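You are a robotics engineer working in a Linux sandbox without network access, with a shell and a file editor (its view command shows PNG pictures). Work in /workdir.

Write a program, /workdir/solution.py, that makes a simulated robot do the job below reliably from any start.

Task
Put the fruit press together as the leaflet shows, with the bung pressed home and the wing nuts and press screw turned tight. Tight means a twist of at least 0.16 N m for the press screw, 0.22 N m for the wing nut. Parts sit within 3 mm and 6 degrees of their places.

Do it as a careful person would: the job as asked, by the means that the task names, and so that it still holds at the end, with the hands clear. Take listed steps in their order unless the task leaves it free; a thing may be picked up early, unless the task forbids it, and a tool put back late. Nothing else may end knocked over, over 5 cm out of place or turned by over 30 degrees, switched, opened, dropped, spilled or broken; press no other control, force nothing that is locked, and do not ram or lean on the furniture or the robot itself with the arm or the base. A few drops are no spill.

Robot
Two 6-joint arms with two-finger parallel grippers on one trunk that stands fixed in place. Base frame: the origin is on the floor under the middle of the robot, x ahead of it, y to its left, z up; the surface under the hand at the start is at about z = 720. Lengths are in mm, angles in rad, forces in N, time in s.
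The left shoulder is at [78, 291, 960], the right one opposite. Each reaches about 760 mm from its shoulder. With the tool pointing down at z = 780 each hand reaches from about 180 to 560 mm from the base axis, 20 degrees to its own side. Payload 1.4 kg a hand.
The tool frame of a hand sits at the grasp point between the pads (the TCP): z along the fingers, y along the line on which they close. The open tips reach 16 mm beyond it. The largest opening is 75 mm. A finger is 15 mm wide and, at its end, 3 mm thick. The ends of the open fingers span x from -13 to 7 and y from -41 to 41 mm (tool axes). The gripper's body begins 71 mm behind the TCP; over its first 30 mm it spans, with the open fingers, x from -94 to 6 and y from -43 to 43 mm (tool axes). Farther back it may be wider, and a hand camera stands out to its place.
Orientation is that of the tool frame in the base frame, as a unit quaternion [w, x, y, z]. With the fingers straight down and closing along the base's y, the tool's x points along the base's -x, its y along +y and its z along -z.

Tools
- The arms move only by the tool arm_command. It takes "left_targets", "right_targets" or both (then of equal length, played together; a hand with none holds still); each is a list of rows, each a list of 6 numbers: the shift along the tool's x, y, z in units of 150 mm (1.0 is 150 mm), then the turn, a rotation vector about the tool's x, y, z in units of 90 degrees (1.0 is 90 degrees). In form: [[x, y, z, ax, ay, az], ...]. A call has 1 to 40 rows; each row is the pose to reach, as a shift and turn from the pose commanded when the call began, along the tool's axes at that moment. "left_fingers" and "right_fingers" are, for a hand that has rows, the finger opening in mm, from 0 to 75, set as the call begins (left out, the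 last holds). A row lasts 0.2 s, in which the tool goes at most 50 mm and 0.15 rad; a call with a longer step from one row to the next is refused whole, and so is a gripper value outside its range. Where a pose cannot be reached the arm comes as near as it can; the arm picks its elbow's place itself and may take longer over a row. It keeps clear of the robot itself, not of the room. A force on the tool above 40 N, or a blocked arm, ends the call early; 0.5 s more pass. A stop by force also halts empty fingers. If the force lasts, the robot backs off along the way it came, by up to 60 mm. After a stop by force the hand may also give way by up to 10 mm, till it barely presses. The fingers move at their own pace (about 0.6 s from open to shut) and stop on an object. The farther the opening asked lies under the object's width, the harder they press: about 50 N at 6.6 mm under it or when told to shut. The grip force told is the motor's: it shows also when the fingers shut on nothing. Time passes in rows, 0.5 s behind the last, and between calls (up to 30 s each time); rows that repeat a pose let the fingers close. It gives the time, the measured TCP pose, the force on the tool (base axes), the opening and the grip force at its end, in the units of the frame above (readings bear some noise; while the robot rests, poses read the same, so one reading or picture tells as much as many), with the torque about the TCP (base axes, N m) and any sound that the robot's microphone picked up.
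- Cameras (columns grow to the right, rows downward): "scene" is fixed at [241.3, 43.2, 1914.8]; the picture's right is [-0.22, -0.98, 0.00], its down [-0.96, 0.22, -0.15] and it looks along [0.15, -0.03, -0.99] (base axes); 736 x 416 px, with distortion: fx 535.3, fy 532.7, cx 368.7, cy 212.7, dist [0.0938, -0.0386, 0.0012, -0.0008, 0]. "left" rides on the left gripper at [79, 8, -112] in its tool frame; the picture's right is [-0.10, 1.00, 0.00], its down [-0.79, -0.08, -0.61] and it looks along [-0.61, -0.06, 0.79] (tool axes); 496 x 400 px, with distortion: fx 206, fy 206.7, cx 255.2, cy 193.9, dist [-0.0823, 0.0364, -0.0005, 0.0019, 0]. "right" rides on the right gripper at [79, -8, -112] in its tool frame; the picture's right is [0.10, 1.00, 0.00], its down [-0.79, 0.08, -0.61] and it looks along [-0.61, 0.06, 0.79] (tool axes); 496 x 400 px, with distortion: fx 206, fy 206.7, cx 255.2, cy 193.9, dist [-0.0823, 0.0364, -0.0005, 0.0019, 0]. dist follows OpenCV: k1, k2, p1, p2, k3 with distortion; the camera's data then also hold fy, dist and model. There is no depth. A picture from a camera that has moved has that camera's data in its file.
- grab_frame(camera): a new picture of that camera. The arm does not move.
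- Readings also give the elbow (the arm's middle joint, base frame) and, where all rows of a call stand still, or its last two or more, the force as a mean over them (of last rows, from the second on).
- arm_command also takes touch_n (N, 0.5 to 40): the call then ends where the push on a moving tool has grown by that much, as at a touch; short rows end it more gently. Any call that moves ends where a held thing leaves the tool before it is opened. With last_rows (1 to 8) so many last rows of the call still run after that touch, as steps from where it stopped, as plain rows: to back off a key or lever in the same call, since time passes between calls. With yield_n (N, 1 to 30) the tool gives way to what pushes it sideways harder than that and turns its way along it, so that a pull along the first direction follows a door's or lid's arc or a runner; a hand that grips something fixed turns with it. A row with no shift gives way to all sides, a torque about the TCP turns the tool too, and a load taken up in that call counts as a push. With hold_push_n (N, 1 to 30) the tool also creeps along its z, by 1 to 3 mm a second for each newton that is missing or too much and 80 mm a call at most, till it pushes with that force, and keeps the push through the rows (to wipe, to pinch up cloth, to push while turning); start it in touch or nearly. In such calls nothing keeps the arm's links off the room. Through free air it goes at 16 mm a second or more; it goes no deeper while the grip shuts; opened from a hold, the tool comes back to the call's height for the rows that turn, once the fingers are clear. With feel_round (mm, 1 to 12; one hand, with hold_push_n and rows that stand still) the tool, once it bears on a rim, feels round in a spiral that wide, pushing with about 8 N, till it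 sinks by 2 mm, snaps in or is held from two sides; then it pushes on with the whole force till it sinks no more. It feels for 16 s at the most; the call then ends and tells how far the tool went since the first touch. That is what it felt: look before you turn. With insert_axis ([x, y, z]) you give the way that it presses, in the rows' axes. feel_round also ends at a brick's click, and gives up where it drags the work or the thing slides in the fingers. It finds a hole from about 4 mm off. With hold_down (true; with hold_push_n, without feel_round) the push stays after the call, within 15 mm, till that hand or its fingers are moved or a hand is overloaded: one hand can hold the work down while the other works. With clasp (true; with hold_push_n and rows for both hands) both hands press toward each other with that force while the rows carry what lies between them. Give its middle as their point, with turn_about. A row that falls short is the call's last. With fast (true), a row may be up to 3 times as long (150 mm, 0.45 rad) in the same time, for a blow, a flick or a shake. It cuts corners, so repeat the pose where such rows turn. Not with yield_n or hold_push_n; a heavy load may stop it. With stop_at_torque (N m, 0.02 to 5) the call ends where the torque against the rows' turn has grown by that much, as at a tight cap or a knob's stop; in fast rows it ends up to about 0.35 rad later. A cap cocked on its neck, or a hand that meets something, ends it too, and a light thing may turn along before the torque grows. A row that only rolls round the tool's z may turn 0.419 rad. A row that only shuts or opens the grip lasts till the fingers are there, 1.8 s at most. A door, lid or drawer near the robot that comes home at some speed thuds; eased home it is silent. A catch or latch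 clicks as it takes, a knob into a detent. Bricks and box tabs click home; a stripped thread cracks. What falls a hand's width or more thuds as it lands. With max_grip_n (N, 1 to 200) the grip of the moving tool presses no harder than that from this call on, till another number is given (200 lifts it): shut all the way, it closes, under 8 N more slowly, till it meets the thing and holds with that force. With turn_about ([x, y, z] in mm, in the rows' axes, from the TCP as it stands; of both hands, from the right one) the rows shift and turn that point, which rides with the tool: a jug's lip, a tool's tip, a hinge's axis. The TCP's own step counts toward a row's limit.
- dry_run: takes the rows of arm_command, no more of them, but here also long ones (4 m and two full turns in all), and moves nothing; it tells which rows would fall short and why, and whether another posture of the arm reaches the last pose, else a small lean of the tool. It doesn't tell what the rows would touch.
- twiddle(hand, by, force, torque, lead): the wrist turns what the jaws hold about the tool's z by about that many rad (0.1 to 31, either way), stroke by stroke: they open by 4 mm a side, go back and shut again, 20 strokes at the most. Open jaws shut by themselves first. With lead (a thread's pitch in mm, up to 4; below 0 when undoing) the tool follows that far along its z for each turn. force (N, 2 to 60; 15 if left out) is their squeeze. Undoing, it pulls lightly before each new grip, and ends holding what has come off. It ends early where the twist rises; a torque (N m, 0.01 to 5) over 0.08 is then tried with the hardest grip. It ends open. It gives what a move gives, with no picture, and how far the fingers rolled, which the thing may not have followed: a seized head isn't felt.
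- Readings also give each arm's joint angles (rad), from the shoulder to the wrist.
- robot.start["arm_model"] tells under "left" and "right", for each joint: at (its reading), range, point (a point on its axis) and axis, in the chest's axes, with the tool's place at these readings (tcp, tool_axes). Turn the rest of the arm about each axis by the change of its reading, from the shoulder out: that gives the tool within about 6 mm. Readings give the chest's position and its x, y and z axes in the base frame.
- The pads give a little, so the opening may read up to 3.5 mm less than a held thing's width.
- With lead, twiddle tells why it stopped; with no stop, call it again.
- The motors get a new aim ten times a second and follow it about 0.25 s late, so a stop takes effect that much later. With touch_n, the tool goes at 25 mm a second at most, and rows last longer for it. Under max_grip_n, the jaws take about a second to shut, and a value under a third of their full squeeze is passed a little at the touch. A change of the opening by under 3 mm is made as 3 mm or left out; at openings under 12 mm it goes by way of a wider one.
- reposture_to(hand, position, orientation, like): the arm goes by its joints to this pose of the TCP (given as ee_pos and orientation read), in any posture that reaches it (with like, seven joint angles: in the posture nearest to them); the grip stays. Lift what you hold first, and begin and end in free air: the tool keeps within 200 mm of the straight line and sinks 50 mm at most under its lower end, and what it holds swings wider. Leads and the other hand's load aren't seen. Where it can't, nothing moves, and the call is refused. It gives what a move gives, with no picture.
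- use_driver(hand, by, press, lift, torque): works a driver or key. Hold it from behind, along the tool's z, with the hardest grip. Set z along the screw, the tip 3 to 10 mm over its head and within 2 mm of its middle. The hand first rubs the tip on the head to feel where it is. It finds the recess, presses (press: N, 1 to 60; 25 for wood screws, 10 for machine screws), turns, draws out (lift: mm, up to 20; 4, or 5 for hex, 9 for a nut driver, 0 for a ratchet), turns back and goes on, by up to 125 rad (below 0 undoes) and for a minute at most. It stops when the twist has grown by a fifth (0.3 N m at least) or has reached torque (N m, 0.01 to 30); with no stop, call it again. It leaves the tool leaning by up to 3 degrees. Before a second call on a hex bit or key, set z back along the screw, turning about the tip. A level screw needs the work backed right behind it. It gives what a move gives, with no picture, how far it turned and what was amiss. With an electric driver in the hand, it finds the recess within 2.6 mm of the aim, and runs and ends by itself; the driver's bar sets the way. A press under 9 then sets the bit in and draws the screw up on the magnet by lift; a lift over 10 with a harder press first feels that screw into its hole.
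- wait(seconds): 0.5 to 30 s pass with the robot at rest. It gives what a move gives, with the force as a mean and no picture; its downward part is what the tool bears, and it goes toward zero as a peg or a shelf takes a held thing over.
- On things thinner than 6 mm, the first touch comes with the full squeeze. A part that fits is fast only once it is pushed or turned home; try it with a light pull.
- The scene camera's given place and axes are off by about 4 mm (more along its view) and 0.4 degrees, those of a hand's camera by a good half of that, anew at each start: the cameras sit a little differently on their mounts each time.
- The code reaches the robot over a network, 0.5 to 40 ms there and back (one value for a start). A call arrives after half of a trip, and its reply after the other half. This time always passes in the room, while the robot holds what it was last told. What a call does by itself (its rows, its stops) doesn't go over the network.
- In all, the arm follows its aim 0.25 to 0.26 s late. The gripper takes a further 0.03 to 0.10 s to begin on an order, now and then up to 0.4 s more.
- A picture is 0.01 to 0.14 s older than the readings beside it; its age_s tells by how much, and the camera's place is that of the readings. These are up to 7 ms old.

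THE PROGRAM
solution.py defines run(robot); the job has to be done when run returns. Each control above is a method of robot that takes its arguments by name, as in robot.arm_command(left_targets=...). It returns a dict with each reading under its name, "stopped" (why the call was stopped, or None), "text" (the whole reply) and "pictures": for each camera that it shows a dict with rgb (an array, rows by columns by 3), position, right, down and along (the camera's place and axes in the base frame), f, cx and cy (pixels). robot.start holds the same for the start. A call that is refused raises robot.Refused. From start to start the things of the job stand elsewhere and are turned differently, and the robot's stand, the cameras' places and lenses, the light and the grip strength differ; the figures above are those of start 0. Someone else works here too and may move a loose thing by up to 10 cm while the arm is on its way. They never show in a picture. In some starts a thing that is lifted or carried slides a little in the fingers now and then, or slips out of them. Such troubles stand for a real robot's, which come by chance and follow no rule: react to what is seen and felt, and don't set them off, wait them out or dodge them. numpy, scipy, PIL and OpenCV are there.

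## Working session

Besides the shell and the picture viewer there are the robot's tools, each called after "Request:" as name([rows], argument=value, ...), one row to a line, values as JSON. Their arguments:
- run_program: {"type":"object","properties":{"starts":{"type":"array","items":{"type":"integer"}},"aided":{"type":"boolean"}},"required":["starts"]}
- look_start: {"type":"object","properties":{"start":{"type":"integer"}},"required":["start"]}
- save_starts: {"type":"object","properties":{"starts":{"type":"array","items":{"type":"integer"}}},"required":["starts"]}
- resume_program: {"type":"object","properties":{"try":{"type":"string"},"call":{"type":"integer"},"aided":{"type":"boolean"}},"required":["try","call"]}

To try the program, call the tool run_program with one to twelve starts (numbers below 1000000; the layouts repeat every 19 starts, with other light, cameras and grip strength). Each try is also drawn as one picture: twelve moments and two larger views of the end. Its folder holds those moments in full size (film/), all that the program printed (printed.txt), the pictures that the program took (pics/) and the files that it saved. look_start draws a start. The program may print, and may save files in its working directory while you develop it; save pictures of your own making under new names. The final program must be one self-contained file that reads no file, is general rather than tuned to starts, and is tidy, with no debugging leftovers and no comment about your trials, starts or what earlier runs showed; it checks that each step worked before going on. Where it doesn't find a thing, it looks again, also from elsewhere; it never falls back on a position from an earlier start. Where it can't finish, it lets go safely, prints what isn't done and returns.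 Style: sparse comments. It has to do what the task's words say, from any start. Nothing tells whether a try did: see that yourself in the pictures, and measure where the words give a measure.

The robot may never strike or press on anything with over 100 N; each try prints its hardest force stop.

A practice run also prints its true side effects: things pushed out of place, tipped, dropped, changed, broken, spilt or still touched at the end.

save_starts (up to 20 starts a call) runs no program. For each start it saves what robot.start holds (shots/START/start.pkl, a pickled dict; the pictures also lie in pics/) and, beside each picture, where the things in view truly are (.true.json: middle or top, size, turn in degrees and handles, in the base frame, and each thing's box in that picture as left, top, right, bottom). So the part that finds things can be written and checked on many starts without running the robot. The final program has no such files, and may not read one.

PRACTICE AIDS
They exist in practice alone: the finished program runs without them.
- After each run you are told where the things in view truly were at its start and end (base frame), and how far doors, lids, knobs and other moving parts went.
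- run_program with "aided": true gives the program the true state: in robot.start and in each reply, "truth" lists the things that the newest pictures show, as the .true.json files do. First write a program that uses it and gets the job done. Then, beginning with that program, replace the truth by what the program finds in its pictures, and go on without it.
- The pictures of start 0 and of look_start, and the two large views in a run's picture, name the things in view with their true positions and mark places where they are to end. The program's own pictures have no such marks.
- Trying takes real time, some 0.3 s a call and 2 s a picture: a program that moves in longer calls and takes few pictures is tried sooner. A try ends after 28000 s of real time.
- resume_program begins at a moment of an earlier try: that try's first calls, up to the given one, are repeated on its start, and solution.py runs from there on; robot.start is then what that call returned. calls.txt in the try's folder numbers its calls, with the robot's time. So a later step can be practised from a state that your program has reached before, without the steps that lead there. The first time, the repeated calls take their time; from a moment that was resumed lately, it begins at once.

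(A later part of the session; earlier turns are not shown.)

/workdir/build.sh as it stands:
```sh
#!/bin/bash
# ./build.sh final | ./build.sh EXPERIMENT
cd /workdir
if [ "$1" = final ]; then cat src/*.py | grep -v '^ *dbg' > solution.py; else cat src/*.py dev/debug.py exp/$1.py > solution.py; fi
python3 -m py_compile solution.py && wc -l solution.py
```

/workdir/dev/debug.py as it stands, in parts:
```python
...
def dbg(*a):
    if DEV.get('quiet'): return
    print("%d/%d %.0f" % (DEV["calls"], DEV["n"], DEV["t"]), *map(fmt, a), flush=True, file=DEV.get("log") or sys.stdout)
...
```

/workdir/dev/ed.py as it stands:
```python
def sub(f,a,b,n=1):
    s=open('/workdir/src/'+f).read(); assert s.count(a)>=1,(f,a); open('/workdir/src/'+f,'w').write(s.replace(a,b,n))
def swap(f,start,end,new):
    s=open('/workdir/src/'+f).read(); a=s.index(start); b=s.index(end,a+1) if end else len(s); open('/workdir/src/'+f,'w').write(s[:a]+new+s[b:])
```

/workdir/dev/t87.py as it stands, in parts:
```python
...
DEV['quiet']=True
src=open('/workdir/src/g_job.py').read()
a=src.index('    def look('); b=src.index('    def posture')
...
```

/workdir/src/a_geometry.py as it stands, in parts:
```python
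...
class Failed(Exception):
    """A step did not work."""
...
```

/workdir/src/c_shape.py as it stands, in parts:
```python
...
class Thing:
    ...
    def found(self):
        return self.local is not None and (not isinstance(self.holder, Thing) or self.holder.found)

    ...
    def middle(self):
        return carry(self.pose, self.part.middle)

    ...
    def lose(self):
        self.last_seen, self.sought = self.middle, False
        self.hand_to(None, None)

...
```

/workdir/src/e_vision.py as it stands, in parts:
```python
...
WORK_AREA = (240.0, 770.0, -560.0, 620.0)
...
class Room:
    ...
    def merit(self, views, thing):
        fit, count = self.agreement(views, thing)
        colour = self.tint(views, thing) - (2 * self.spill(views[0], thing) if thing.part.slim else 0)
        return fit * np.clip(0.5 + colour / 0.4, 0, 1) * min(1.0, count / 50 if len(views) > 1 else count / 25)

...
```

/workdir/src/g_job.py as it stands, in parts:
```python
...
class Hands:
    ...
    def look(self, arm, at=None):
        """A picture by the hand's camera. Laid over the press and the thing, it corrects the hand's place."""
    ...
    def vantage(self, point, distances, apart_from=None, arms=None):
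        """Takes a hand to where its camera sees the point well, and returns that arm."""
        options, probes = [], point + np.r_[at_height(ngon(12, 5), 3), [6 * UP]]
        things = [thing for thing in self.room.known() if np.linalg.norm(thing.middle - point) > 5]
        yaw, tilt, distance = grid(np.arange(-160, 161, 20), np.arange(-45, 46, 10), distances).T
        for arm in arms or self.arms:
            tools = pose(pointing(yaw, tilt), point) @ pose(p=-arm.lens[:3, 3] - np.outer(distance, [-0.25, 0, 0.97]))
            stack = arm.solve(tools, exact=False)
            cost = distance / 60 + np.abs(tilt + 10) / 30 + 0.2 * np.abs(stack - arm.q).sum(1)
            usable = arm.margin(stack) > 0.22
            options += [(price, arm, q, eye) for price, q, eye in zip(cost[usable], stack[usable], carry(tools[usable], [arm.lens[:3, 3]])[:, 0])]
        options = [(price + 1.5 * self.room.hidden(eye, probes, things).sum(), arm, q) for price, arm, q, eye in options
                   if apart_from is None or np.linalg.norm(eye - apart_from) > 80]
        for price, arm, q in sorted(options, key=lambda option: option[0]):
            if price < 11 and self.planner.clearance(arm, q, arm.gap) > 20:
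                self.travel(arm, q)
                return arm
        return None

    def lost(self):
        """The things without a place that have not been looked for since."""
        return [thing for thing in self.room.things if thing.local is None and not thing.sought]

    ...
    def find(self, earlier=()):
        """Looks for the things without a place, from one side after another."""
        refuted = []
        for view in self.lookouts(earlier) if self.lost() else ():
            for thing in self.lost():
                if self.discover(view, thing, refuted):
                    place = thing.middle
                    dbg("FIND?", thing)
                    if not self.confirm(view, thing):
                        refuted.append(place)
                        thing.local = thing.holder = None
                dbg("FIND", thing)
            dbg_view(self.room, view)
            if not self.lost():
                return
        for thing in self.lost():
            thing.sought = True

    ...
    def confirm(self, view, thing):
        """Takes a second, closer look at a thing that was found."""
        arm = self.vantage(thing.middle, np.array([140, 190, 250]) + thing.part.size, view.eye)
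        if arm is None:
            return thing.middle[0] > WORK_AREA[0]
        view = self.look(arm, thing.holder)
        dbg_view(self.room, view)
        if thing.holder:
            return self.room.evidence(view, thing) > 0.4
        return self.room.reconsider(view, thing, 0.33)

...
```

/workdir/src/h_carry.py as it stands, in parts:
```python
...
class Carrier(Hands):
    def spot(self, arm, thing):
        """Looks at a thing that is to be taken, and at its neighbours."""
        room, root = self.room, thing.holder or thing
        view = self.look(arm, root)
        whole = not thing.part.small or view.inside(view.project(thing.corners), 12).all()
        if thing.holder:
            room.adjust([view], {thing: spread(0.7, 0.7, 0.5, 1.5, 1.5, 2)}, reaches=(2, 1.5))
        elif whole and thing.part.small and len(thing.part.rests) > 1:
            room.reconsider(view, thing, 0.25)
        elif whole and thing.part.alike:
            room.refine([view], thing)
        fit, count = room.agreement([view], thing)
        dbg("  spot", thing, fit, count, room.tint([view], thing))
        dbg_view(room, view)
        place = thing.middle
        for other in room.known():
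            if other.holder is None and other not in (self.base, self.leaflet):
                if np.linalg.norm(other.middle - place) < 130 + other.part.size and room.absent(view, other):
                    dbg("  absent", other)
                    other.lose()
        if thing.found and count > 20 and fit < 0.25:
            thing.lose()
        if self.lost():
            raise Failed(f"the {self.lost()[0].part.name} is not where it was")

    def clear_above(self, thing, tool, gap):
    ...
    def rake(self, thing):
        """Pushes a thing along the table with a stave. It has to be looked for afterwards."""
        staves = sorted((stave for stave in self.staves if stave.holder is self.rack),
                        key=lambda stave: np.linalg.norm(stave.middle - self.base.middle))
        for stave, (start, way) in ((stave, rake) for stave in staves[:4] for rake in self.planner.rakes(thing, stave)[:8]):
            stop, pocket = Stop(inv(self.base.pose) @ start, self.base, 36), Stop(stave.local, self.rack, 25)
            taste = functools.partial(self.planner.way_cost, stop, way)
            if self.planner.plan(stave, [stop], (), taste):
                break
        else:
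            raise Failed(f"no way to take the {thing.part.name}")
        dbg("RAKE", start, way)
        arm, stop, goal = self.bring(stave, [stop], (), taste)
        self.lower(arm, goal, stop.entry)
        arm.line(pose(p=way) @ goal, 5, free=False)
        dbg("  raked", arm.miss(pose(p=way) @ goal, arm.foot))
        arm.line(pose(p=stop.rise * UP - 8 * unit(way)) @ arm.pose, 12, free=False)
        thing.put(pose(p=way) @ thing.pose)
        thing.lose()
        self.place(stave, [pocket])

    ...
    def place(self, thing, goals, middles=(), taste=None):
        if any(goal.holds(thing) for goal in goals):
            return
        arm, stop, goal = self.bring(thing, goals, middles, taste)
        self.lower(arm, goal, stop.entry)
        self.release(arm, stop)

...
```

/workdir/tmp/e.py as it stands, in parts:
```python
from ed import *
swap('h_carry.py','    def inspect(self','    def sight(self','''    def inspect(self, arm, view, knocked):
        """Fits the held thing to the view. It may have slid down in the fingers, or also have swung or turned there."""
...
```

```bash
cd /workdir && PYTHONPATH=dev python3 - <<'E'
from ed import *
sub('g_job.py','''        """Looks for the things without a place, from one side after another."""
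        refuted = []
''','''        """Looks for the things without a place, from one side after another. Doubtful finds are the last resort."""
        refuted, doubtful = [], []
''')
sub('g_job.py','''                    place = thing.middle
                    dbg("FIND?", thing)
                    if not self.confirm(view, thing):
                        refuted.append(place)
''','''                    place, merit = thing.middle, self.room.merit([view], thing)
                    dbg("FIND?", thing, merit)
                    borne_out = self.confirm(view, thing)
                    if borne_out is None and place[0] > WORK_AREA[0]:
                        doubtful.append((merit, thing, thing.local, thing.holder))
                    if not borne_out:
                        refuted.append(place)
''')
sub('g_job.py','''        for thing in self.lost():
            thing.sought = True
''','''        for _, thing, local, holder in sorted(doubtful, key=lambda find: -find[0]):
            if thing.local is None:
                thing.local, thing.holder = local, holder
        for thing in self.lost():
            thing.sought = True
''')
sub('g_job.py','''        """Takes a second, closer look at a thing that was found."""
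''','''        """Tells whether a second, closer look bears out a thing that was found; None if there can be no such look."""
''')
sub('g_job.py','''            return thing.middle[0] > WORK_AREA[0]
''','''            return None
''')
sub('h_carry.py','''        else:
            raise Failed(f"no way to take the {thing.part.name}")
''','''        else:
            thing.lose()
            raise Failed(f"no way to take the {thing.part.name}")
''')
E
grep -n 'class Thing' -A75 src/c_shape.py; grep -c 'FIND?' runs/05[68]_start*/log.txt
```

```text
301:class Thing:
302-    """A part in the room. It may ride on another thing or in a hand."""
303-
304-    def __init__(self, part, local=None, holder=None):
305-        self.part, self.local, self.holder = part, local, holder
306-        self.last_seen = self.last_place = None
307-        self.sought = False
308-
309-    @property
310-    def found(self):
311-        return self.local is not None and (not isinstance(self.holder, Thing) or self.holder.found)
312-
313-    @property
314-    def pose(self):
315-        return self.local if self.holder is None else self.holder.pose @ self.local
316-
317-    @property
318-    def resting(self):
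319-        """Its pose, or the one from which it was taken."""
320-        return Thing(self.part, *self.last_place).pose if isinstance(self.holder, Arm) else self.pose
321-
322-    @property
323-    def middle(self):
324-        return carry(self.pose, self.part.middle)
325-
326-    @property
327-    def corners(self):
328-        return carry(self.pose, self.part.corners)
329-
330-    def put(self, where, holder=None):
331-        self.holder = holder
332-        self.local = where if holder is None else inv(holder.pose) @ where
333-
334-    def hand_to(self, holder, local):
335-        if not isinstance(self.holder, Arm):
336-            self.last_place = self.local, self.holder
337-        self.local, self.holder = local, holder
338-
339-    def lose(self):
340-        self.last_seen, self.sought = self.middle, False
341-        self.hand_to(None, None)
342-
343-    def rides(self, other):
344-        return self is other or isinstance(self.holder, Thing) and self.holder.rides(other)
runs/056_start19/log.txt:1
runs/056_start23/log.txt:4
runs/056_start26/log.txt:3
runs/056_start28/log.txt:4
runs/056_start29/log.txt:3
runs/056_start30/log.txt:3
runs/058_start31/log.txt:9
runs/058_start32/log.txt:6
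runs/058_start33/log.txt:5
runs/058_start34/log.txt:2
runs/058_start35/log.txt:6
runs/058_start38/log.txt:0
```

```bash
cd /workdir && ./build.sh e1
```

```text
2783 solution.py
```

Request:
run_program(starts=[39,40,41,42,43,44])

```text
start 39: the program ran to its end; ended at 6679 s after 4646 calls; force stops 0; side effects: none; picture: runs/065_start39/film.png
truly, at the start (base frame, mm): strainer disc middle [347.0, 307.0, 730.0], turned 49.0 degrees; basket cage middle [500.0, 201.0, 756.0], turned -90.0 degrees; stave middle [496.0, -232.0, 773.0], turned 0.0 degrees; stave middle [496.0, -274.0, 773.0], turned 0.0 degrees; stave middle [496.0, -316.0, 773.0], turned 0.0 degrees; stave middle [496.0, -358.0, 773.0], turned 0.0 degrees; stave middle [540.0, -232.0, 773.0], turned 0.0 degrees; stave middle [540.0, -274.0, 773.0], turned 0.0 degrees; stave middle [540.0, -316.0, 773.0], turned 0.0 degrees; stave middle [540.0, -358.0, 773.0], turned 0.0 degrees; stave middle [584.0, -232.0, 773.0], turned 0.0 degrees; stave middle [584.0, -274.0, 773.0], turned 0.0 degrees; stave middle [584.0, -316.0, 773.0], turned 0.0 degrees; stave middle [584.0, -358.0, 773.0], turned 0.0 degrees; press ram middle [335.0, 113.0, 764.0], turned -90.0 degrees; cross beam middle [409.0, -171.0, 733.0], turned -65.0 degrees
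truly, at the end (base frame, mm): strainer disc middle [496.0, -40.0, 756.0], turned 50.0 degrees; basket cage middle [495.0, -41.0, 782.0], turned -90.0 degrees; stave middle [509.0, 14.0, 795.0], turned -105.0 degrees; stave middle [441.0, -26.0, 795.0], turned -14.0 degrees; stave middle [509.0, -95.0, 795.0], turned 105.0 degrees; stave middle [481.0, -94.0, 795.0], turned 75.0 degrees; stave middle [549.0, -55.0, 795.0], turned -15.0 degrees; stave middle [480.0, 14.0, 795.0], turned 107.0 degrees; stave middle [456.0, -1.0, 795.0], turned -45.0 degrees; stave middle [534.0, -80.0, 795.0], turned -45.0 degrees; stave middle [455.0, -80.0, 795.0], turned 45.0 degrees; stave middle [441.0, -55.0, 795.0], turned 15.0 degrees; stave middle [549.0, -26.0, 795.0], turned 15.0 degrees; press ram middle [495.0, -39.0, 810.0], turned -90.0 degrees; cross beam middle [494.0, -40.0, 887.0], turned 90.0 degrees; wing nut middle [495.0, -140.0, 900.0], turned -145.0 degrees
Stopped, as the press screw doesn't get tight. Not done: press screw.

start 40: the program ran to its end; ended at 1892 s after 1129 calls; force stops 0; side effects: none; picture: runs/065_start40/film.png
truly, at the start (base frame, mm): strainer disc middle [354.0, 330.0, 730.0], turned -166.0 degrees; basket cage middle [514.0, 386.0, 756.0], turned -174.0 degrees; stave middle [496.0, -132.0, 773.0], turned 0.0 degrees; stave middle [496.0, -174.0, 773.0], turned 0.0 degrees; stave middle [496.0, -216.0, 773.0], turned 0.0 degrees; stave middle [496.0, -258.0, 773.0], turned 0.0 degrees; stave middle [540.0, -132.0, 773.0], turned 0.0 degrees; stave middle [540.0, -174.0, 773.0], turned 0.0 degrees; stave middle [540.0, -216.0, 773.0], turned 0.0 degrees; stave middle [540.0, -258.0, 773.0],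 turned 0.0 degrees; stave middle [584.0, -132.0, 773.0], turned 0.0 degrees; stave middle [584.0, -174.0, 773.0], turned 0.0 degrees; stave middle [584.0, -216.0, 773.0], turned 0.0 degrees; stave middle [584.0, -258.0, 773.0], turned 0.0 degrees; press ram middle [403.0, 134.0, 764.0], turned 87.0 degrees; cross beam middle [283.0, 48.0, 733.0], turned -88.0 degrees
truly, at the end (base frame, mm): strainer disc middle [495.0, 60.0, 756.0], turned -166.0 degrees; basket cage middle [495.0, 60.0, 782.0], turned 90.0 degrees; stave middle [480.0, 6.0, 795.0], turned -105.0 degrees; stave middle [509.0, 114.0, 795.0], turned -105.0 degrees; stave middle [441.0, 74.0, 795.0], turned -15.0 degrees; stave middle [509.0, 6.0, 795.0], turned -75.0 degrees; stave middle [549.0, 45.0, 795.0], turned -15.0 degrees; stave middle [481.0, 114.0, 795.0], turned -75.0 degrees; stave middle [535.0, 20.0, 795.0], turned -45.0 degrees; stave middle [455.0, 100.0, 795.0], turned -45.0 degrees; stave middle [535.0, 99.0, 795.0], turned 45.0 degrees; stave middle [455.0, 20.0, 795.0], turned 45.0 degrees; stave middle [549.0, 74.0, 795.0], turned 15.0 degrees; stave middle [441.0, 45.0, 795.0], turned 15.0 degrees; press ram middle [495.0, 60.0, 810.0], turned 82.0 degrees; cross beam middle [496.0, 59.0, 887.0], turned -90.0 degrees
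The press is put together.

start 41: the program ran to its end; ended at 1792 s after 1043 calls; force stops 0; side effects: none; picture: runs/065_start41/film.png
truly, at the start (base frame, mm): strainer disc middle [330.0, 464.0, 730.0], turned 4.0 degrees; basket cage middle [523.0, 385.0, 756.0], turned -17.0 degrees; stave middle [496.0, -82.0, 773.0], turned 0.0 degrees; stave middle [496.0, -124.0, 773.0], turned 0.0 degrees; stave middle [496.0, -166.0, 773.0], turned 0.0 degrees; stave middle [496.0, -208.0, 773.0], turned 0.0 degrees; stave middle [540.0, -82.0, 773.0], turned 0.0 degrees; stave middle [540.0, -124.0, 773.0], turned 0.0 degrees; stave middle [540.0, -166.0, 773.0], turned 0.0 degrees; stave middle [540.0, -208.0, 773.0], turned 0.0 degrees; stave middle [584.0, -82.0, 773.0], turned 0.0 degrees; stave middle [584.0, -124.0, 773.0], turned 0.0 degrees; stave middle [584.0, -166.0, 773.0], turned 0.0 degrees; stave middle [584.0, -208.0, 773.0], turned 0.0 degrees; press ram middle [356.0, 288.0, 764.0], turned -97.0 degrees; cross beam middle [311.0, 62.0, 733.0], turned 83.0 degrees
truly, at the end (base frame, mm): basket cage middle [495.0, 110.0, 782.0], turned -90.0 degrees; stave middle [535.0, 150.0, 795.0], turned 45.0 degrees; stave middle [481.0, 56.0, 795.0], turned -105.0 degrees; stave middle [549.0, 95.0, 795.0], turned -15.0 degrees; stave middle [441.0, 124.0, 795.0], turned -15.0 degrees; stave middle [549.0, 125.0, 795.0], turned 15.0 degrees; stave middle [510.0, 164.0, 795.0], turned 75.0 degrees; stave middle [480.0, 164.0, 795.0], turned -75.0 degrees; stave middle [510.0, 56.0, 795.0], turned -75.0 degrees; stave middle [455.0, 70.0, 795.0], turned 45.0 degrees; stave middle [441.0, 95.0, 795.0], turned 15.0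 degrees; stave middle [535.0, 70.0, 795.0], turned -45.0 degrees; stave middle [455.0, 149.0, 795.0], turned -45.0 degrees; press ram middle [495.0, 110.0, 810.0], turned -96.0 degrees; cross beam middle [495.0, 109.0, 887.0], turned 90.0 degrees; wing nut middle [495.0, 210.0, 900.0], turned 1.0 degrees
The press is put together.

start 42: the program ran to its end; ended at 1991 s after 1227 calls; force stops 0; side effects: none; picture: runs/065_start42/film.png
truly, at the start (base frame, mm): strainer disc middle [349.0, 371.0, 730.0], turned -91.0 degrees; basket cage middle [533.0, 215.0, 756.0], turned 143.0 degrees; stave middle [496.0, -182.0, 773.0], turned 0.0 degrees; stave middle [496.0, -224.0, 773.0], turned 0.0 degrees; stave middle [496.0, -266.0, 773.0], turned 0.0 degrees; stave middle [496.0, -308.0, 773.0], turned 0.0 degrees; stave middle [540.0, -182.0, 773.0], turned 0.0 degrees; stave middle [540.0, -224.0, 773.0], turned 0.0 degrees; stave middle [540.0, -266.0, 773.0], turned 0.0 degrees; stave middle [540.0, -308.0, 773.0], turned 0.0 degrees; stave middle [584.0, -182.0, 773.0], turned 0.0 degrees; stave middle [584.0, -224.0, 773.0], turned 0.0 degrees; stave middle [584.0, -266.0, 773.0], turned 0.0 degrees; stave middle [584.0, -308.0, 773.0], turned 0.0 degrees; press ram middle [346.0, 218.0, 764.0], turned -96.0 degrees; cross beam middle [343.0, 1.0, 733.0], turned -74.0 degrees
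truly, at the end (base frame, mm): strainer disc middle [495.0, 11.0, 756.0], turned -91.0 degrees; basket cage middle [495.0, 10.0, 782.0], turned 90.0 degrees; stave middle [509.0, 64.0, 795.0], turned -105.0 degrees; stave middle [480.0, -44.0, 795.0], turned -105.0 degrees; stave middle [455.0, 49.0, 795.0], turned -45.0 degrees; stave middle [535.0, -30.0, 795.0], turned -45.0 degrees; stave middle [549.0, -5.0, 795.0], turned -15.0 degrees; stave middle [441.0, 24.0, 795.0], turned -15.0 degrees; stave middle [480.0, 64.0, 795.0], turned -75.0 degrees; stave middle [510.0, -45.0, 795.0], turned -75.0 degrees; stave middle [534.0, 49.0, 795.0], turned 45.0 degrees; stave middle [455.0, -30.0, 795.0], turned 45.0 degrees; stave middle [549.0, 24.0, 795.0], turned 15.0 degrees; stave middle [441.0, -5.0, 795.0], turned 15.0 degrees; press ram middle [495.0, 11.0, 810.0], turned -94.0 degrees; cross beam middle [495.0, 9.0, 887.0], turned -90.0 degrees
The press is put together.

start 43: the program ran to its end; ended at 2195 s after 1289 calls; force stops 0; side effects: none; picture: runs/065_start43/film.png
truly, at the start (base frame, mm): strainer disc middle [430.0, 418.0, 730.0], turned -109.0 degrees; basket cage middle [547.0, 212.0, 756.0], turned -69.0 degrees; stave middle [496.0, -182.0, 773.0], turned 0.0 degrees; stave middle [496.0, -224.0, 773.0], turned 0.0 degrees; stave middle [496.0, -266.0, 773.0], turned 0.0 degrees; stave middle [496.0, -308.0, 773.0], turned 0.0 degrees; stave middle [540.0, -182.0, 773.0], turned 0.0 degrees; stave middle [540.0, -224.0, 773.0], turned 0.0 degrees; stave middle [540.0, -266.0, 773.0], turned 0.0 degrees; stave middle [540.0, -308.0, 773.0], turned 0.0 degrees; stave middle [584.0, -182.0, 773.0],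 turned 0.0 degrees; stave middle [584.0, -224.0, 773.0], turned 0.0 degrees; stave middle [584.0, -266.0, 773.0], turned 0.0 degrees; stave middle [584.0, -308.0, 773.0], turned 0.0 degrees; press ram middle [373.0, 242.0, 764.0], turned 11.0 degrees; cross beam middle [382.0, 51.0, 733.0], turned -112.0 degrees
truly, at the end (base frame, mm): strainer disc middle [495.0, 11.0, 756.0], turned -111.0 degrees; basket cage middle [495.0, 10.0, 782.0], turned -90.0 degrees; stave middle [480.0, -44.0, 795.0], turned -105.0 degrees; stave middle [509.0, 64.0, 795.0], turned -105.0 degrees; stave middle [441.0, 24.0, 795.0], turned -15.0 degrees; stave middle [509.0, -45.0, 795.0], turned 105.0 degrees; stave middle [549.0, -5.0, 795.0], turned -16.0 degrees; stave middle [481.0, 64.0, 795.0], turned -75.0 degrees; stave middle [535.0, -30.0, 795.0], turned -45.0 degrees; stave middle [456.0, 50.0, 795.0], turned -44.0 degrees; stave middle [535.0, 49.0, 795.0], turned 45.0 degrees; stave middle [455.0, -29.0, 795.0], turned 45.0 degrees; stave middle [549.0, 24.0, 795.0], turned 16.0 degrees; stave middle [441.0, -5.0, 795.0], turned 15.0 degrees; press ram middle [495.0, 11.0, 810.0], turned 2.0 degrees; cross beam middle [495.0, 11.0, 887.0], turned -90.0 degrees
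The press is put together.

start 44: the program ran to its end; ended at 1810 s after 1087 calls; force stops 0; side effects: none; picture: runs/065_start44/film.png
truly, at the start (base frame, mm): strainer disc middle [378.0, 423.0, 730.0], turned 137.0 degrees; basket cage middle [536.0, 230.0, 756.0], turned 7.0 degrees; stave middle [496.0, -182.0, 773.0], turned 0.0 degrees; stave middle [496.0, -224.0, 773.0], turned 0.0 degrees; stave middle [496.0, -266.0, 773.0], turned 0.0 degrees; stave middle [496.0, -308.0, 773.0], turned 0.0 degrees; stave middle [540.0, -182.0, 773.0], turned 0.0 degrees; stave middle [540.0, -224.0, 773.0], turned 0.0 degrees; stave middle [540.0, -266.0, 773.0], turned 0.0 degrees; stave middle [540.0, -308.0, 773.0], turned 0.0 degrees; stave middle [584.0, -182.0, 773.0], turned 0.0 degrees; stave middle [584.0, -224.0, 773.0], turned 0.0 degrees; stave middle [584.0, -266.0, 773.0], turned 0.0 degrees; stave middle [584.0, -308.0, 773.0], turned 0.0 degrees; press ram middle [372.0, 222.0, 764.0], turned -110.0 degrees; cross beam middle [322.0, -2.0, 733.0], turned -76.0 degrees
truly, at the end (base frame, mm): strainer disc middle [495.0, 11.0, 756.0], turned 137.0 degrees; basket cage middle [495.0, 11.0, 782.0], turned 90.0 degrees; stave middle [509.0, 65.0, 795.0], turned -105.0 degrees; stave middle [480.0, -44.0, 795.0], turned -105.0 degrees; stave middle [441.0, 25.0, 795.0], turned -15.0 degrees; stave middle [481.0, 65.0, 795.0], turned -75.0 degrees; stave middle [549.0, -4.0, 795.0], turned -15.0 degrees; stave middle [509.0, -43.0, 795.0], turned -74.0 degrees; stave middle [535.0, -28.0, 795.0], turned -45.0 degrees; stave middle [456.0, 50.0, 795.0], turned -45.0 degrees; stave middle [535.0, 50.0, 795.0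], turned 45.0 degrees; stave middle [455.0, -29.0, 795.0], turned 45.0 degrees; stave middle [549.0, 25.0, 795.0], turned 15.0 degrees; stave middle [441.0, -4.0, 795.0], turned 15.0 degrees; press ram middle [494.0, 11.0, 810.0], turned -106.0 degrees; cross beam middle [495.0, 9.0, 887.0], turned -90.0 degrees
The press is put together.
```

```bash
cd /workdir; for s in 39 40 41 42 43 44; do echo "== $s"; grep 'FAILED\|STOPPED\|MAKE\|RAKE\|ram at\|CRASH' runs/065_start$s/log.txt | cut -c1-150 | head -30; done
```

```text
== 39
50/16 108 FAILED the bung is not where it was 
77/22 163 FAILED the bung lies otherwise 
542/119 938   ram at [ 0.08  0.32 -1.11] 0.89 60 cage [-0.15 -0.61  0.01] right (hd 141 tilt -14)
1274/223 2147 FAILED the press screw doesn't get tight 
1458/239 2390 FAILED the press screw doesn't get tight 
1633/255 2626 FAILED the press screw doesn't get tight 
1816/271 2866 FAILED the press screw doesn't get tight 
1984/287 3098 FAILED the press screw doesn't get tight 
2197/303 3360 FAILED the press screw doesn't get tight 
2397/319 3616 FAILED the press screw doesn't get tight 
2589/335 3866 FAILED the press screw doesn't get tight 
2756/351 4094 FAILED the press screw doesn't get tight 
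2939/367 4337 FAILED the press screw doesn't get tight 
3091/383 4556 FAILED the press screw doesn't get tight 
3275/399 4800 FAILED the press screw doesn't get tight 
3451/415 5039 FAILED the press screw doesn't get tight 
3619/431 5272 FAILED the press screw doesn't get tight 
3771/447 5492 FAILED the press screw doesn't get tight 
3947/463 5728 FAILED the press screw doesn't get tight 
4115/479 5959 FAILED the press screw doesn't get tight 
4293/495 6199 FAILED the press screw doesn't get tight 
4469/511 6437 FAILED the press screw doesn't get tight 
4645/527 6675 FAILED the press screw doesn't get tight 
4645/527 6675 CRASH Traceback (most recent call last):
== 40
80/19 168 STOPPED stopped in row 23 (left hand): the held thing left the tool; the commanded pose is now the measured one []
84/19 172 FAILED the arm was stopped 
158/35 302 STOPPED stopped in row 6 (left hand): the held thing left the tool; the commanded pose is now the measured one []
162/35 306 FAILED the arm was stopped 
551/113 937   ram at [ 1.19 -1.28 -1.3 ] 0.92 60 cage [0.08 0.08 0.01] left (hd -140 tilt -5)
569/116 964   ram at [ 0.59  0.17 -1.18] 0.87 60 cage [ 0.2  -0.11  0.01] left (hd -140 tilt -5)
== 41
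520/105 892   ram at [ 0.36  0.09 -0.85] 0.80 62 cage [0.37 0.2  0.01] left (hd -119 tilt -5)
== 42
119/26 239 FAILED the strainer disc is not where it was 
574/127 962   ram at [-1.41  0.59 -1.11] 0.90 60 cage [ 0.02 -0.24  0.02] left (hd -140 tilt -15)
593/130 991   ram at [-0.19  0.64 -1.13] 0.90 60 cage [ 0.11 -0.33  0.01] left (hd -140 tilt -15)
635/141 1067 STOPPED stopped in row 4 (right hand): the held thing left the tool; the commanded pose is now the measured one []
639/141 1070 FAILED the arm was stopped 
== 43
515/109 852   ram at [-0.25  1.47 -0.29] 0.83 59 cage [ 0.32 -0.21  0.  ] left (hd -40 tilt 25)
518/110 862   ram at [-0.04  1.19 -0.73] 0.80 116 cage [-0.04 -0.09  0.03] right (hd 60 tilt 34)
545/117 920 FAILED the wing nut is not where it was 
593/137 1038 FAILED no way to take the wing nut 
659/157 1186 STOPPED stopped in row 9 (left hand): the held thing left the tool; the commanded pose is now the measured one []
663/157 1190 FAILED the arm was stopped 
== 44
551/114 908   ram at [-1.18  0.34 -1.55] 0.88 62 cage [-0.04  0.39  0.04] left (hd -140 tilt -15)
```

View /workdir/runs/065_start39/film.png

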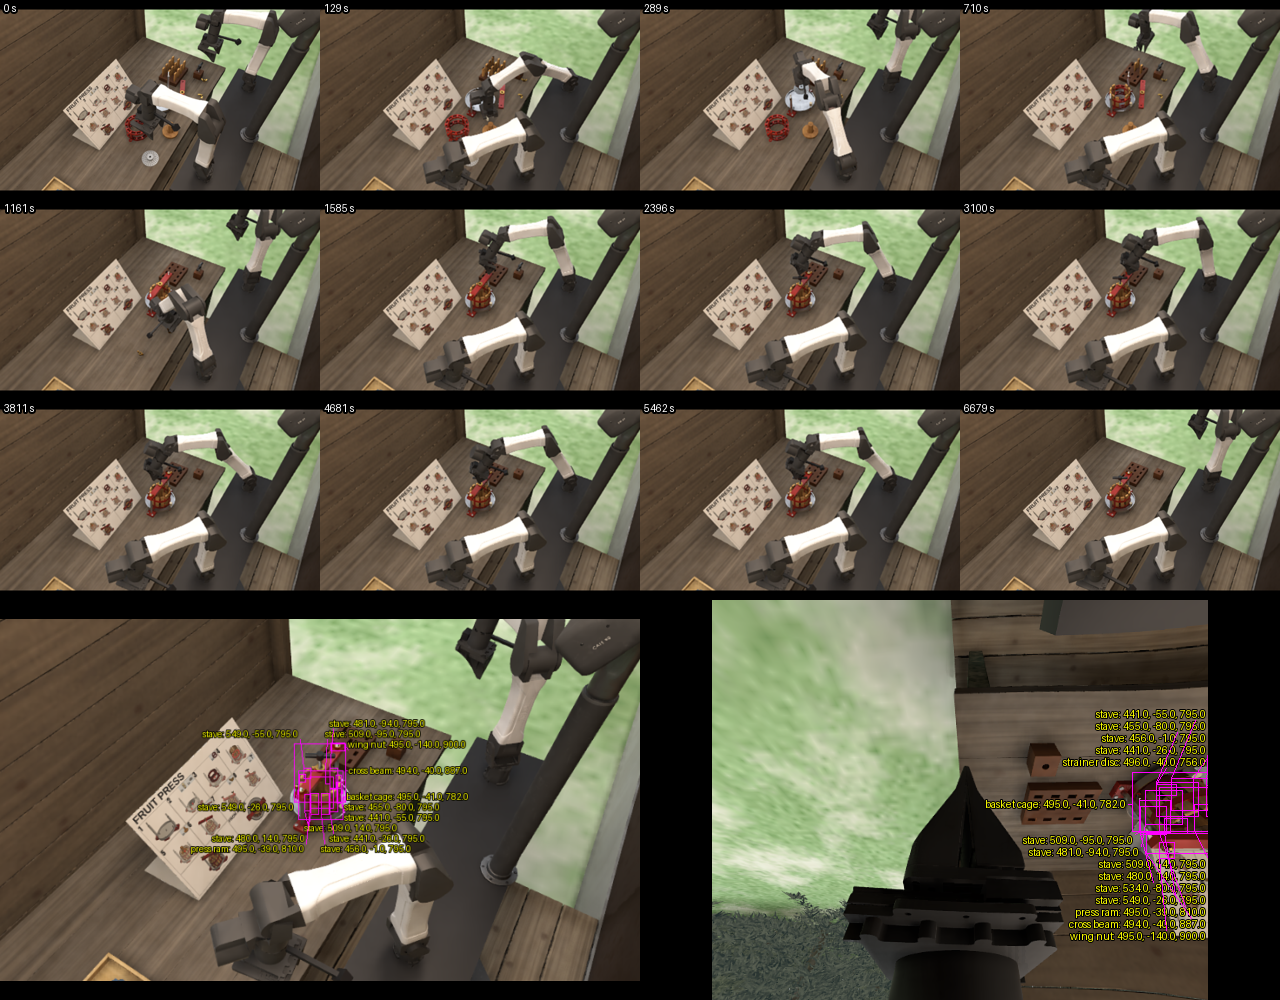

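```bash
cd /workdir && grep -n 'CRANK' runs/065_start39/log.txt | head -24; awk -F/ '$1>=1040 && $1<=1200' runs/065_start39/log.txt | grep -v 'weigh\|alike\| try ' | cut -c1-190 | head -150
```

```text
1258:1111/208 1908 CRANK right (hd 30 tilt 30) -60.10 11.76
1277:1133/209 1941 CRANK right (hd 30 tilt 30) -233.73 3.18
1283:1142/210 1954 CRANK right (hd 30 tilt 30) -235.67 3.32
1289:1151/211 1968 CRANK right (hd 30 tilt 30) -235.71 3.32
1295:1160/212 1982 CRANK right (hd 30 tilt 30) -235.82 3.25
1301:1169/213 1995 CRANK right (hd 30 tilt 30) -235.97 3.06
1307:1178/214 2009 CRANK right (hd 30 tilt 30) -236.24 3.19
1313:1187/215 2022 CRANK right (hd 30 tilt 30) -236.32 2.94
1327:1204/216 2042 CRANK right (hd 30 tilt 30) -237.33 3.09
1333:1213/217 2055 CRANK right (hd 30 tilt 30) -237.48 3.21
1339:1222/218 2068 CRANK right (hd 30 tilt 30) -237.59 3.07
1345:1231/219 2082 CRANK right (hd 30 tilt 30) -237.86 3.18
1351:1240/220 2095 CRANK right (hd 30 tilt 30) -238.35 3.06
1357:1249/221 2108 CRANK right (hd 30 tilt 30) -238.28 3.21
1363:1258/222 2122 CRANK right (hd 30 tilt 30) -238.82 3.39
1369:1267/223 2135 CRANK right (hd 30 tilt 30) -238.92 3.70
1376:1276/224 2149 CRANK right (hd 30 tilt 30) -239.40 2.96
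1390:1293/225 2168 CRANK right (hd 30 tilt 30) -239.57 3.10
1396:1302/226 2182 CRANK right (hd 30 tilt 30) -239.62 3.37
1402:1311/227 2195 CRANK right (hd 30 tilt 30) -239.61 3.17
1408:1320/228 2208 CRANK right (hd 30 tilt 30) -239.71 2.78
1422:1337/229 2227 CRANK right (hd 30 tilt 30) -239.86 3.79
1428:1346/230 2241 CRANK right (hd 30 tilt 30) -239.99 3.32
1434:1355/231 2254 CRANK right (hd 30 tilt 30) -239.88 3.39
1040/198 1799   camera [ 0.56 -0.39  0.31] [ 0.1   0.21 -0.24] 453.29 456.20 {}
1040/198 1799   gauge wing nut[494.6 -141.4 892.7 yaw -56.9 slant 0.0] 0.53 0.10 1
1042/198 1802   gap 38.90 [ 0.71 -0.62  1.64]
1043/198 1805   twist 90.00 0.02 -1.34 38.90
1045/198 1807 STROKE right (hd 34 tilt 25) 16.80
1047/199 1810   camera [ 0.96 -0.21  0.49] [-0.02  0.2  -0.2 ] 477.52 472.77 {}
1047/199 1810   gauge wing nut[494.6 -141.4 891.3 yaw -145.7 slant 0.0] 0.60 0.36 1
1049/199 1813   gap 15.80 [ 0.47  0.31 -0.46]
1050/199 1815   twist 30.00 0.06 -1.26 15.80
1051/199 1816   twist 60.00 0.05 -1.24 15.80
1052/199 1818   twist 90.00 0.07 -1.20 15.80
1053/199 1819   twist 97.50 0.07 -1.14 15.80
1055/199 1821 STROKE right (hd 28 tilt 25) 40
1057/200 1824   camera [ 1.11 -0.73  0.74] [ 0.09  0.19 -0.22] 512.45 507.36 {}
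1057/200 1824   gauge wing nut[494.6 -141.4 891.3 yaw 118.9 slant 0.0] 0.57 0.14 1
1059/200 1828   gap 38.90 [-0.68 -0.35  0.15]
1060/200 1829   twist 30.00 0.06 -1.13 38.90
1061/200 1831   twist 60.00 0.10 -1.14 38.90
1062/200 1832   twist 90.00 0.05 -0.96 38.90
1064/200 1834 STROKE right (hd 30 tilt 15) 16.80
1066/201 1838   camera [ 0.74 -0.36 -0.1 ] [ 0.06  0.22 -0.29] 455.85 455.85 {}
1066/201 1838   gauge wing nut[494.6 -141.4 891.6 yaw 29.5 slant 0.0] 0.49 0.34 12
1068/201 1842   gap 15.80 [ 0.28 -0.69  0.57]
1069/201 1843   twist 30.00 0.06 -0.86 15.80
1070/201 1844   twist 60.00 0.07 -0.91 15.80
1071/201 1846   twist 90.00 0.06 -0.95 15.80
1073/201 1848 STROKE right (hd 30 tilt 20) 40
1075/202 1852   camera [ 1.24 -0.56  0.42] [ 0.08  0.22 -0.25] 481.47 480.02 {}
1075/202 1852   gauge wing nut[494.6 -141.4 891.1 yaw -59.0 slant 0.0] 0.48 0.13 12
1077/202 1855   gap 38.90 [0.59 0.02 1.94]
1078/202 1857   twist 30.00 0.06 -0.84 38.90
1079/202 1858   twist 60.00 0.10 -1.06 38.90
1080/202 1860   twist 90.00 0.41 -2.64 38.90
1083/202 1863 SAVE 20 wing nuts
1083/202 1863 plan press screw 2.00 carries 1 right tilts (hd -90 tilt 30) (hd 30 tilt 30) width 21.60 to [494.9 -41.4 863.9 yaw -150.2 slant 0.0]
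1085/203 1866   camera [ 0.09 -0.34  0.09] [-0.   -0.03  0.  ] 52.16 52.83 block[389.7 -368.9 719.7 yaw -0.2 slant 0.0]
1085/203 1866   spot press screw[389.6 -368.9 723.7 yaw 89.9 slant 0.1] 0.57 70 0.57
1087/204 1868   camera [-0.57 -0.05  1.11] [ 0.01  0.02 -0.02] 77.15 76.68 block[390.1 -369.6 719.7 yaw -0.3 slant 0.0]
1087/204 1868   spot press screw[390.0 -369.5 723.6 yaw 89.7 slant 0.5] 0.57 74 0.39
1092/204 1875   at grasp [ 1.06 -0.32  1.31]
1093/204 1876   gap 20.80 21.60 [ 1.26 -0.22  1.51]
1096/205 1884   camera [ 0.6  -0.01  0.07] [-0.07  0.14  0.16] 249.25 249.25 {}
1096/205 1884     guess [-0.08 -0.06 -0.06 -0.36  0.36  0.06] 0.44 75
1096/205 1884     guess [-0.08 -0.06 -0.06 -0.36  0.36  0.06] 0.44 75
1096/205 1884   in hand [-0.08 -0.06 -0.06 -0.36  0.36  0.06] 0.44 0.44 75
1098/206 1886   camera [ 0.66 -0.26 -0.06] [-0.08  0.29  0.19] 255.41 255.41 {}
1098/206 1886     guess [-0.23 -0.14  0.18 -0.43  0.62  0.12] 0.49 75
1098/206 1886     guess [-0.81  0.02  1.16  0.24 -0.   -0.15] 0.48 76
1098/206 1886   in hand [-0.15 -0.08  0.24 -0.06  0.26  0.06] 0.49 0.48 76
1098/206 1886   off [1.37 0.44 0.41]
1100/206 1888   settled [0.15 0.01 0.76]
1101/206 1890   down [1.7  0.19 4.62]
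1102/206 1894   pushed [ 4.01  2.21 16.75]
1104/206 1900   home [-0.12  0.41 35.96]
1108/207 1904   camera [1.11 0.21 0.27] [-0.03  0.33  0.16] 294.14 290.12 {}
1108/207 1904 PLACED press screw[494.9 -41.4 862.7 yaw -150.2 slant 1.3] [ 0.    0.03 -1.27 -0.01 -1.31  0.02] 0.63 71
1108/207 1904 PLACED press screw[494.9 -41.4 868.9 yaw -149.9 slant 0.4] [-0.04 -0.04  4.92 -0.07  0.35  0.23] 0.41 73
1108/207 1904   hits 303.56 288.31
1111/208 1908   camera [ 0.34 -0.64  0.57] [-0.    0.02  0.06] 429.52 432.40 {}
1111/208 1908   gauge press screw[494.9 -41.4 865.8 yaw -150.1 slant 0.0] 0.56 0.27 12
1111/208 1908 CRANK right (hd 30 tilt 30) -60.10 11.76
1114/208 1914   crank 119.90 10.26 lag -1.64 force 0.90 [-2.28  2.25 -1.32] 30.16 [-3.4 -2.9 -1.3]
1115/208 1917   crank -61.74 8.75 lag 6.36 force 1.29 [-0.81 -5.26 -3.67] 29.32 [4.  3.5 2.1]
1116/208 1919   crank 124.62 7.30 lag -5.96 force 0.93 [-4.19  0.51 -1.  ] 30.58 [-3.4 -2.1 -1.9]
1117/208 1922   crank -61.35 5.75 lag 6.70 force 1.34 [-0.79 -5.55 -2.6 ] 29.14 [5.2 2.7 2.2]
1118/208 1924   crank 125.36 4.30 lag -6.70 force 0.93 [-4.15 -0.44  1.3 ] 31.38 [-2.2 -1.8 -0.5]
1119/208 1927   crank -61.34 2.75 lag 7.01 force 1.36 [-0.67 -5.97 -2.19] 28.75 [3.6 2.8 2.4]
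1120/208 1928   crank -74.34 2.64 lag 6.72 force 1.76 [-1.88 -5.57 -2.21] 28.10 [3.8 3.1 3.1]
1121/208 1929   crank -87.61 2.53 lag 1.31 force 1.84 [-0.48 -4.39 -1.75] 27.45 [4.7 1.9 3.3]
1122/208 1930   crank -106.30 2.37 lag 5.45 force 2.17 [-3.97 -4.06 -1.84] 26.25 [5.6 1.1 2.1]
1123/208 1931   crank -120.85 2.25 lag 14.64 force 3.08 [-9.28 -2.04 -1.92] 25.30 [6.4 0.7 2.3]
1124/208 1932   crank -126.21 2.21 lag 19.15 force 4.27 [-11.67  -1.15  -1.79] 24.54 [ 2.2 -3.5  5.7]
1125/208 1933   crank -127.06 2.20 lag 19.13 force 5.45 [-11.69  -1.01  -1.68] 24.47 [ 3.3 -3.3  7.6]
1126/208 1934   crank -127.94 2.19 lag 17.47 force 6.54 [-11.07  -1.33  -1.41] 24.12 [ 4.7 -4.6  7.4]
1127/208 1935   crank -130.46 2.17 lag 13.86 force 7.40 [-9.86 -2.02 -0.85] 23.37 [ 7.4 -6.4  7.6]
1128/208 1936   crank -136.60 2.12 lag 14.49 force 8.30 [-10.41  -1.06  -1.79] 22.91 [ 8.6 -4.6  1.5]
1129/208 1937   crank -142.11 2.08 lag 14.43 force 9.21 [-10.93  -0.69  -2.06] 21.99 [ 7.8 -6.3  2.2]
1133/209 1941   camera [ 0.3  -0.16  1.02] [0.01 0.05 0.14] 437.83 435.04 {}
1133/209 1941   gauge press screw[494.9 -41.4 857.2 yaw -143.7 slant 0.0] 0.55 0.26 12
1133/209 1941 CRANK right (hd 30 tilt 30) -233.73 3.18
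1136/209 1948   crank -53.73 1.68 lag 110.59 force 8.12 [  7.87 -44.44  -7.4 ] 24.02 [3.2 9.4 1. ]
1137/209 1949   crank 36.86 2.44 lag 6.27 force 8.48 [ 7.74  2.3  -5.74] 28.51 [-10.6   2.2   2.1]
1138/209 1950   crank 23.13 2.32 lag 22.79 force 9.80 [12.36 -5.61 -3.71] 28.75 [-6.4  8.5 10.4]
1142/210 1954   camera [ 0.67 -0.98  0.56] [0.06 0.14 0.08] 417.43 426.30 {}
1142/210 1954   gauge press screw[494.9 -41.4 857.3 yaw -145.7 slant 0.0] 0.61 0.39 12
1142/210 1954 CRANK right (hd 30 tilt 30) -235.67 3.32
1145/210 1962   crank -55.67 1.82 lag 109.99 force 8.01 [  7.27 -43.05  -6.04] 22.22 [3.3 8.9 0.9]
1146/210 1963   crank 34.32 2.57 lag 7.95 force 8.47 [12.59  5.28 -5.26] 22.75 [-12.8   2.    2.1]
1147/210 1964   crank 22.27 2.47 lag 24.67 force 9.90 [17.21 -1.76 -4.93] 22.41 [-8.2  8.5 11.9]
1151/211 1968   camera [ 0.45 -0.83  0.44] [0.09 0.14 0.1 ] 447.54 447.54 {}
1151/211 1968   gauge press screw[494.9 -41.4 857.3 yaw -145.7 slant 0.0] 0.63 0.37 12
1151/211 1968 CRANK right (hd 30 tilt 30) -235.71 3.32
1154/211 1975   crank -55.71 1.82 lag 109.29 force 7.97 [  6.78 -43.27  -6.65] 22.68 [ 2.8  9.4 -0.5]
1155/211 1976   crank 33.58 2.56 lag 8.78 force 8.48 [12.62  4.69 -6.17] 23.06 [-10.7   2.2   1.8]
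1156/211 1977   crank 22.36 2.47 lag 24.52 force 9.91 [16.62 -2.29 -5.67] 23.22 [-7.2  7.4 10.8]
1160/212 1982   camera [ 0.42 -0.97  0.27] [0.08 0.14 0.13] 448.90 448.90 {}
1160/212 1982   gauge press screw[494.9 -41.4 857.3 yaw -145.8 slant 0.0] 0.68 0.47 12
1160/212 1982 CRANK right (hd 30 tilt 30) -235.82 3.25
1163/212 1988   crank -55.82 1.75 lag 108.51 force 7.92 [  6.64 -42.91  -7.07] 22.42 [ 2.6 10.   0. ]
1164/212 1990   crank 32.68 2.49 lag 8.64 force 8.42 [12.69  4.56 -6.48] 23.03 [-11.2   2.9   2.2]
1165/212 1991   crank 21.32 2.39 lag 24.49 force 9.85 [16.78 -2.36 -6.16] 22.93 [-7.1  8.7 11. ]
1169/213 1995   camera [ 0.85 -0.77  0.53] [0.11 0.17 0.07] 452.85 447.39 {}
1169/213 1995   gauge press screw[494.9 -41.4 857.1 yaw -146.0 slant 0.0] 0.66 0.40 12
1169/213 1995 CRANK right (hd 30 tilt 30) -235.97 3.06
1172/213 2002   crank -55.97 1.56 lag 108.48 force 7.93 [  6.63 -42.79  -7.31] 22.26 [3.3 8.9 1.8]
1173/213 2003   crank 32.51 2.30 lag 8.01 force 8.39 [12.62  4.74 -6.84] 22.96 [-12.4   2.6   3.3]
1174/213 2004   crank 20.52 2.20 lag 24.06 force 9.79 [16.7  -2.43 -6.21] 22.85 [-7.7  8.3 10.6]
1178/214 2009   camera [ 0.65 -1.19  0.53] [0.09 0.2  0.11] 445.99 445.99 {}
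1178/214 2009   gauge press screw[494.9 -41.4 857.2 yaw -146.2 slant 0.0] 0.66 0.43 12
1178/214 2009 CRANK right (hd 30 tilt 30) -236.24 3.19
1181/214 2015   crank -56.24 1.69 lag 108.88 force 7.96 [  6.82 -42.52  -7.25] 21.78 [2.9 9.2 1.3]
1182/214 2016   crank 32.64 2.43 lag 8.10 force 8.43 [13.08  5.13 -6.44] 22.37 [-11.6   2.1   3.4]
1183/214 2017   crank 20.74 2.33 lag 24.30 force 9.85 [17.18 -2.02 -6.16] 22.28 [-6.9  8.6 11.7]
1187/215 2022   camera [ 0.72 -1.08  0.54] [0.16 0.22 0.04] 451.26 451.26 {}
1187/215 2022   gauge press screw[494.9 -41.4 856.9 yaw -146.3 slant 0.0] 0.65 0.42 12
1187/215 2022 CRANK right (hd 30 tilt 30) -236.32 2.94
1190/215 2027   crank 103.68 2.78 lag -7.72 force 0.53 [-4.3  -1.45 -1.14] 35.02 [-2.6 -3.3 -0.7]
1191/215 2028   crank 75.97 2.54 lag -4.92 force 0.50 [-2.47  1.51  0.63] 34.57 [-4.4 -1.3 -0.6]
1192/215 2029   crank 51.04 2.34 lag -0.02 force 0.50 [-0.94 -1.13 -0.81] 37.29 [-4.5 -1.9 -2. ]
1193/215 2030   crank 31.02 2.17 lag 18.54 force 1.55 [ 6.16 -8.95 -1.02] 36.94 [-5.2  0.8 -1.1]
1194/215 2031   crank 29.56 2.16 lag 19.17 force 2.63 [ 6.   -9.59 -1.06] 37.27 [-6.9  0.8 -0.7]
1195/215 2032   crank 28.73 2.15 lag 19.09 force 3.71 [ 6.05 -9.4  -0.54] 36.96 [-1.8  5.2  7. ]
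1196/215 2033   crank 27.82 2.14 lag 18.79 force 4.78 [ 5.89 -9.25 -0.54] 36.80 [-5.8  4.6  5.7]
1197/215 2034   crank 26.61 2.13 lag 19.01 force 5.85 [ 5.98 -9.26  0.34] 36.54 [-3.6  7.9  8.2]
1198/215 2035   crank 25.62 2.13 lag 18.64 force 6.91 [ 5.83 -9.05  0.66] 36.33 [-4.4  8.9  8.3]
1199/215 2036   crank 24.27 2.11 lag 18.88 force 7.98 [ 5.77 -9.23  0.63] 36.26 [-5.5  8.6  6.3]
1200/215 2036   crank 23.14 2.10 lag 18.47 force 9.02 [ 5.49 -9.11  0.46] 36.19 [-6.9  8.9  3.4]
```

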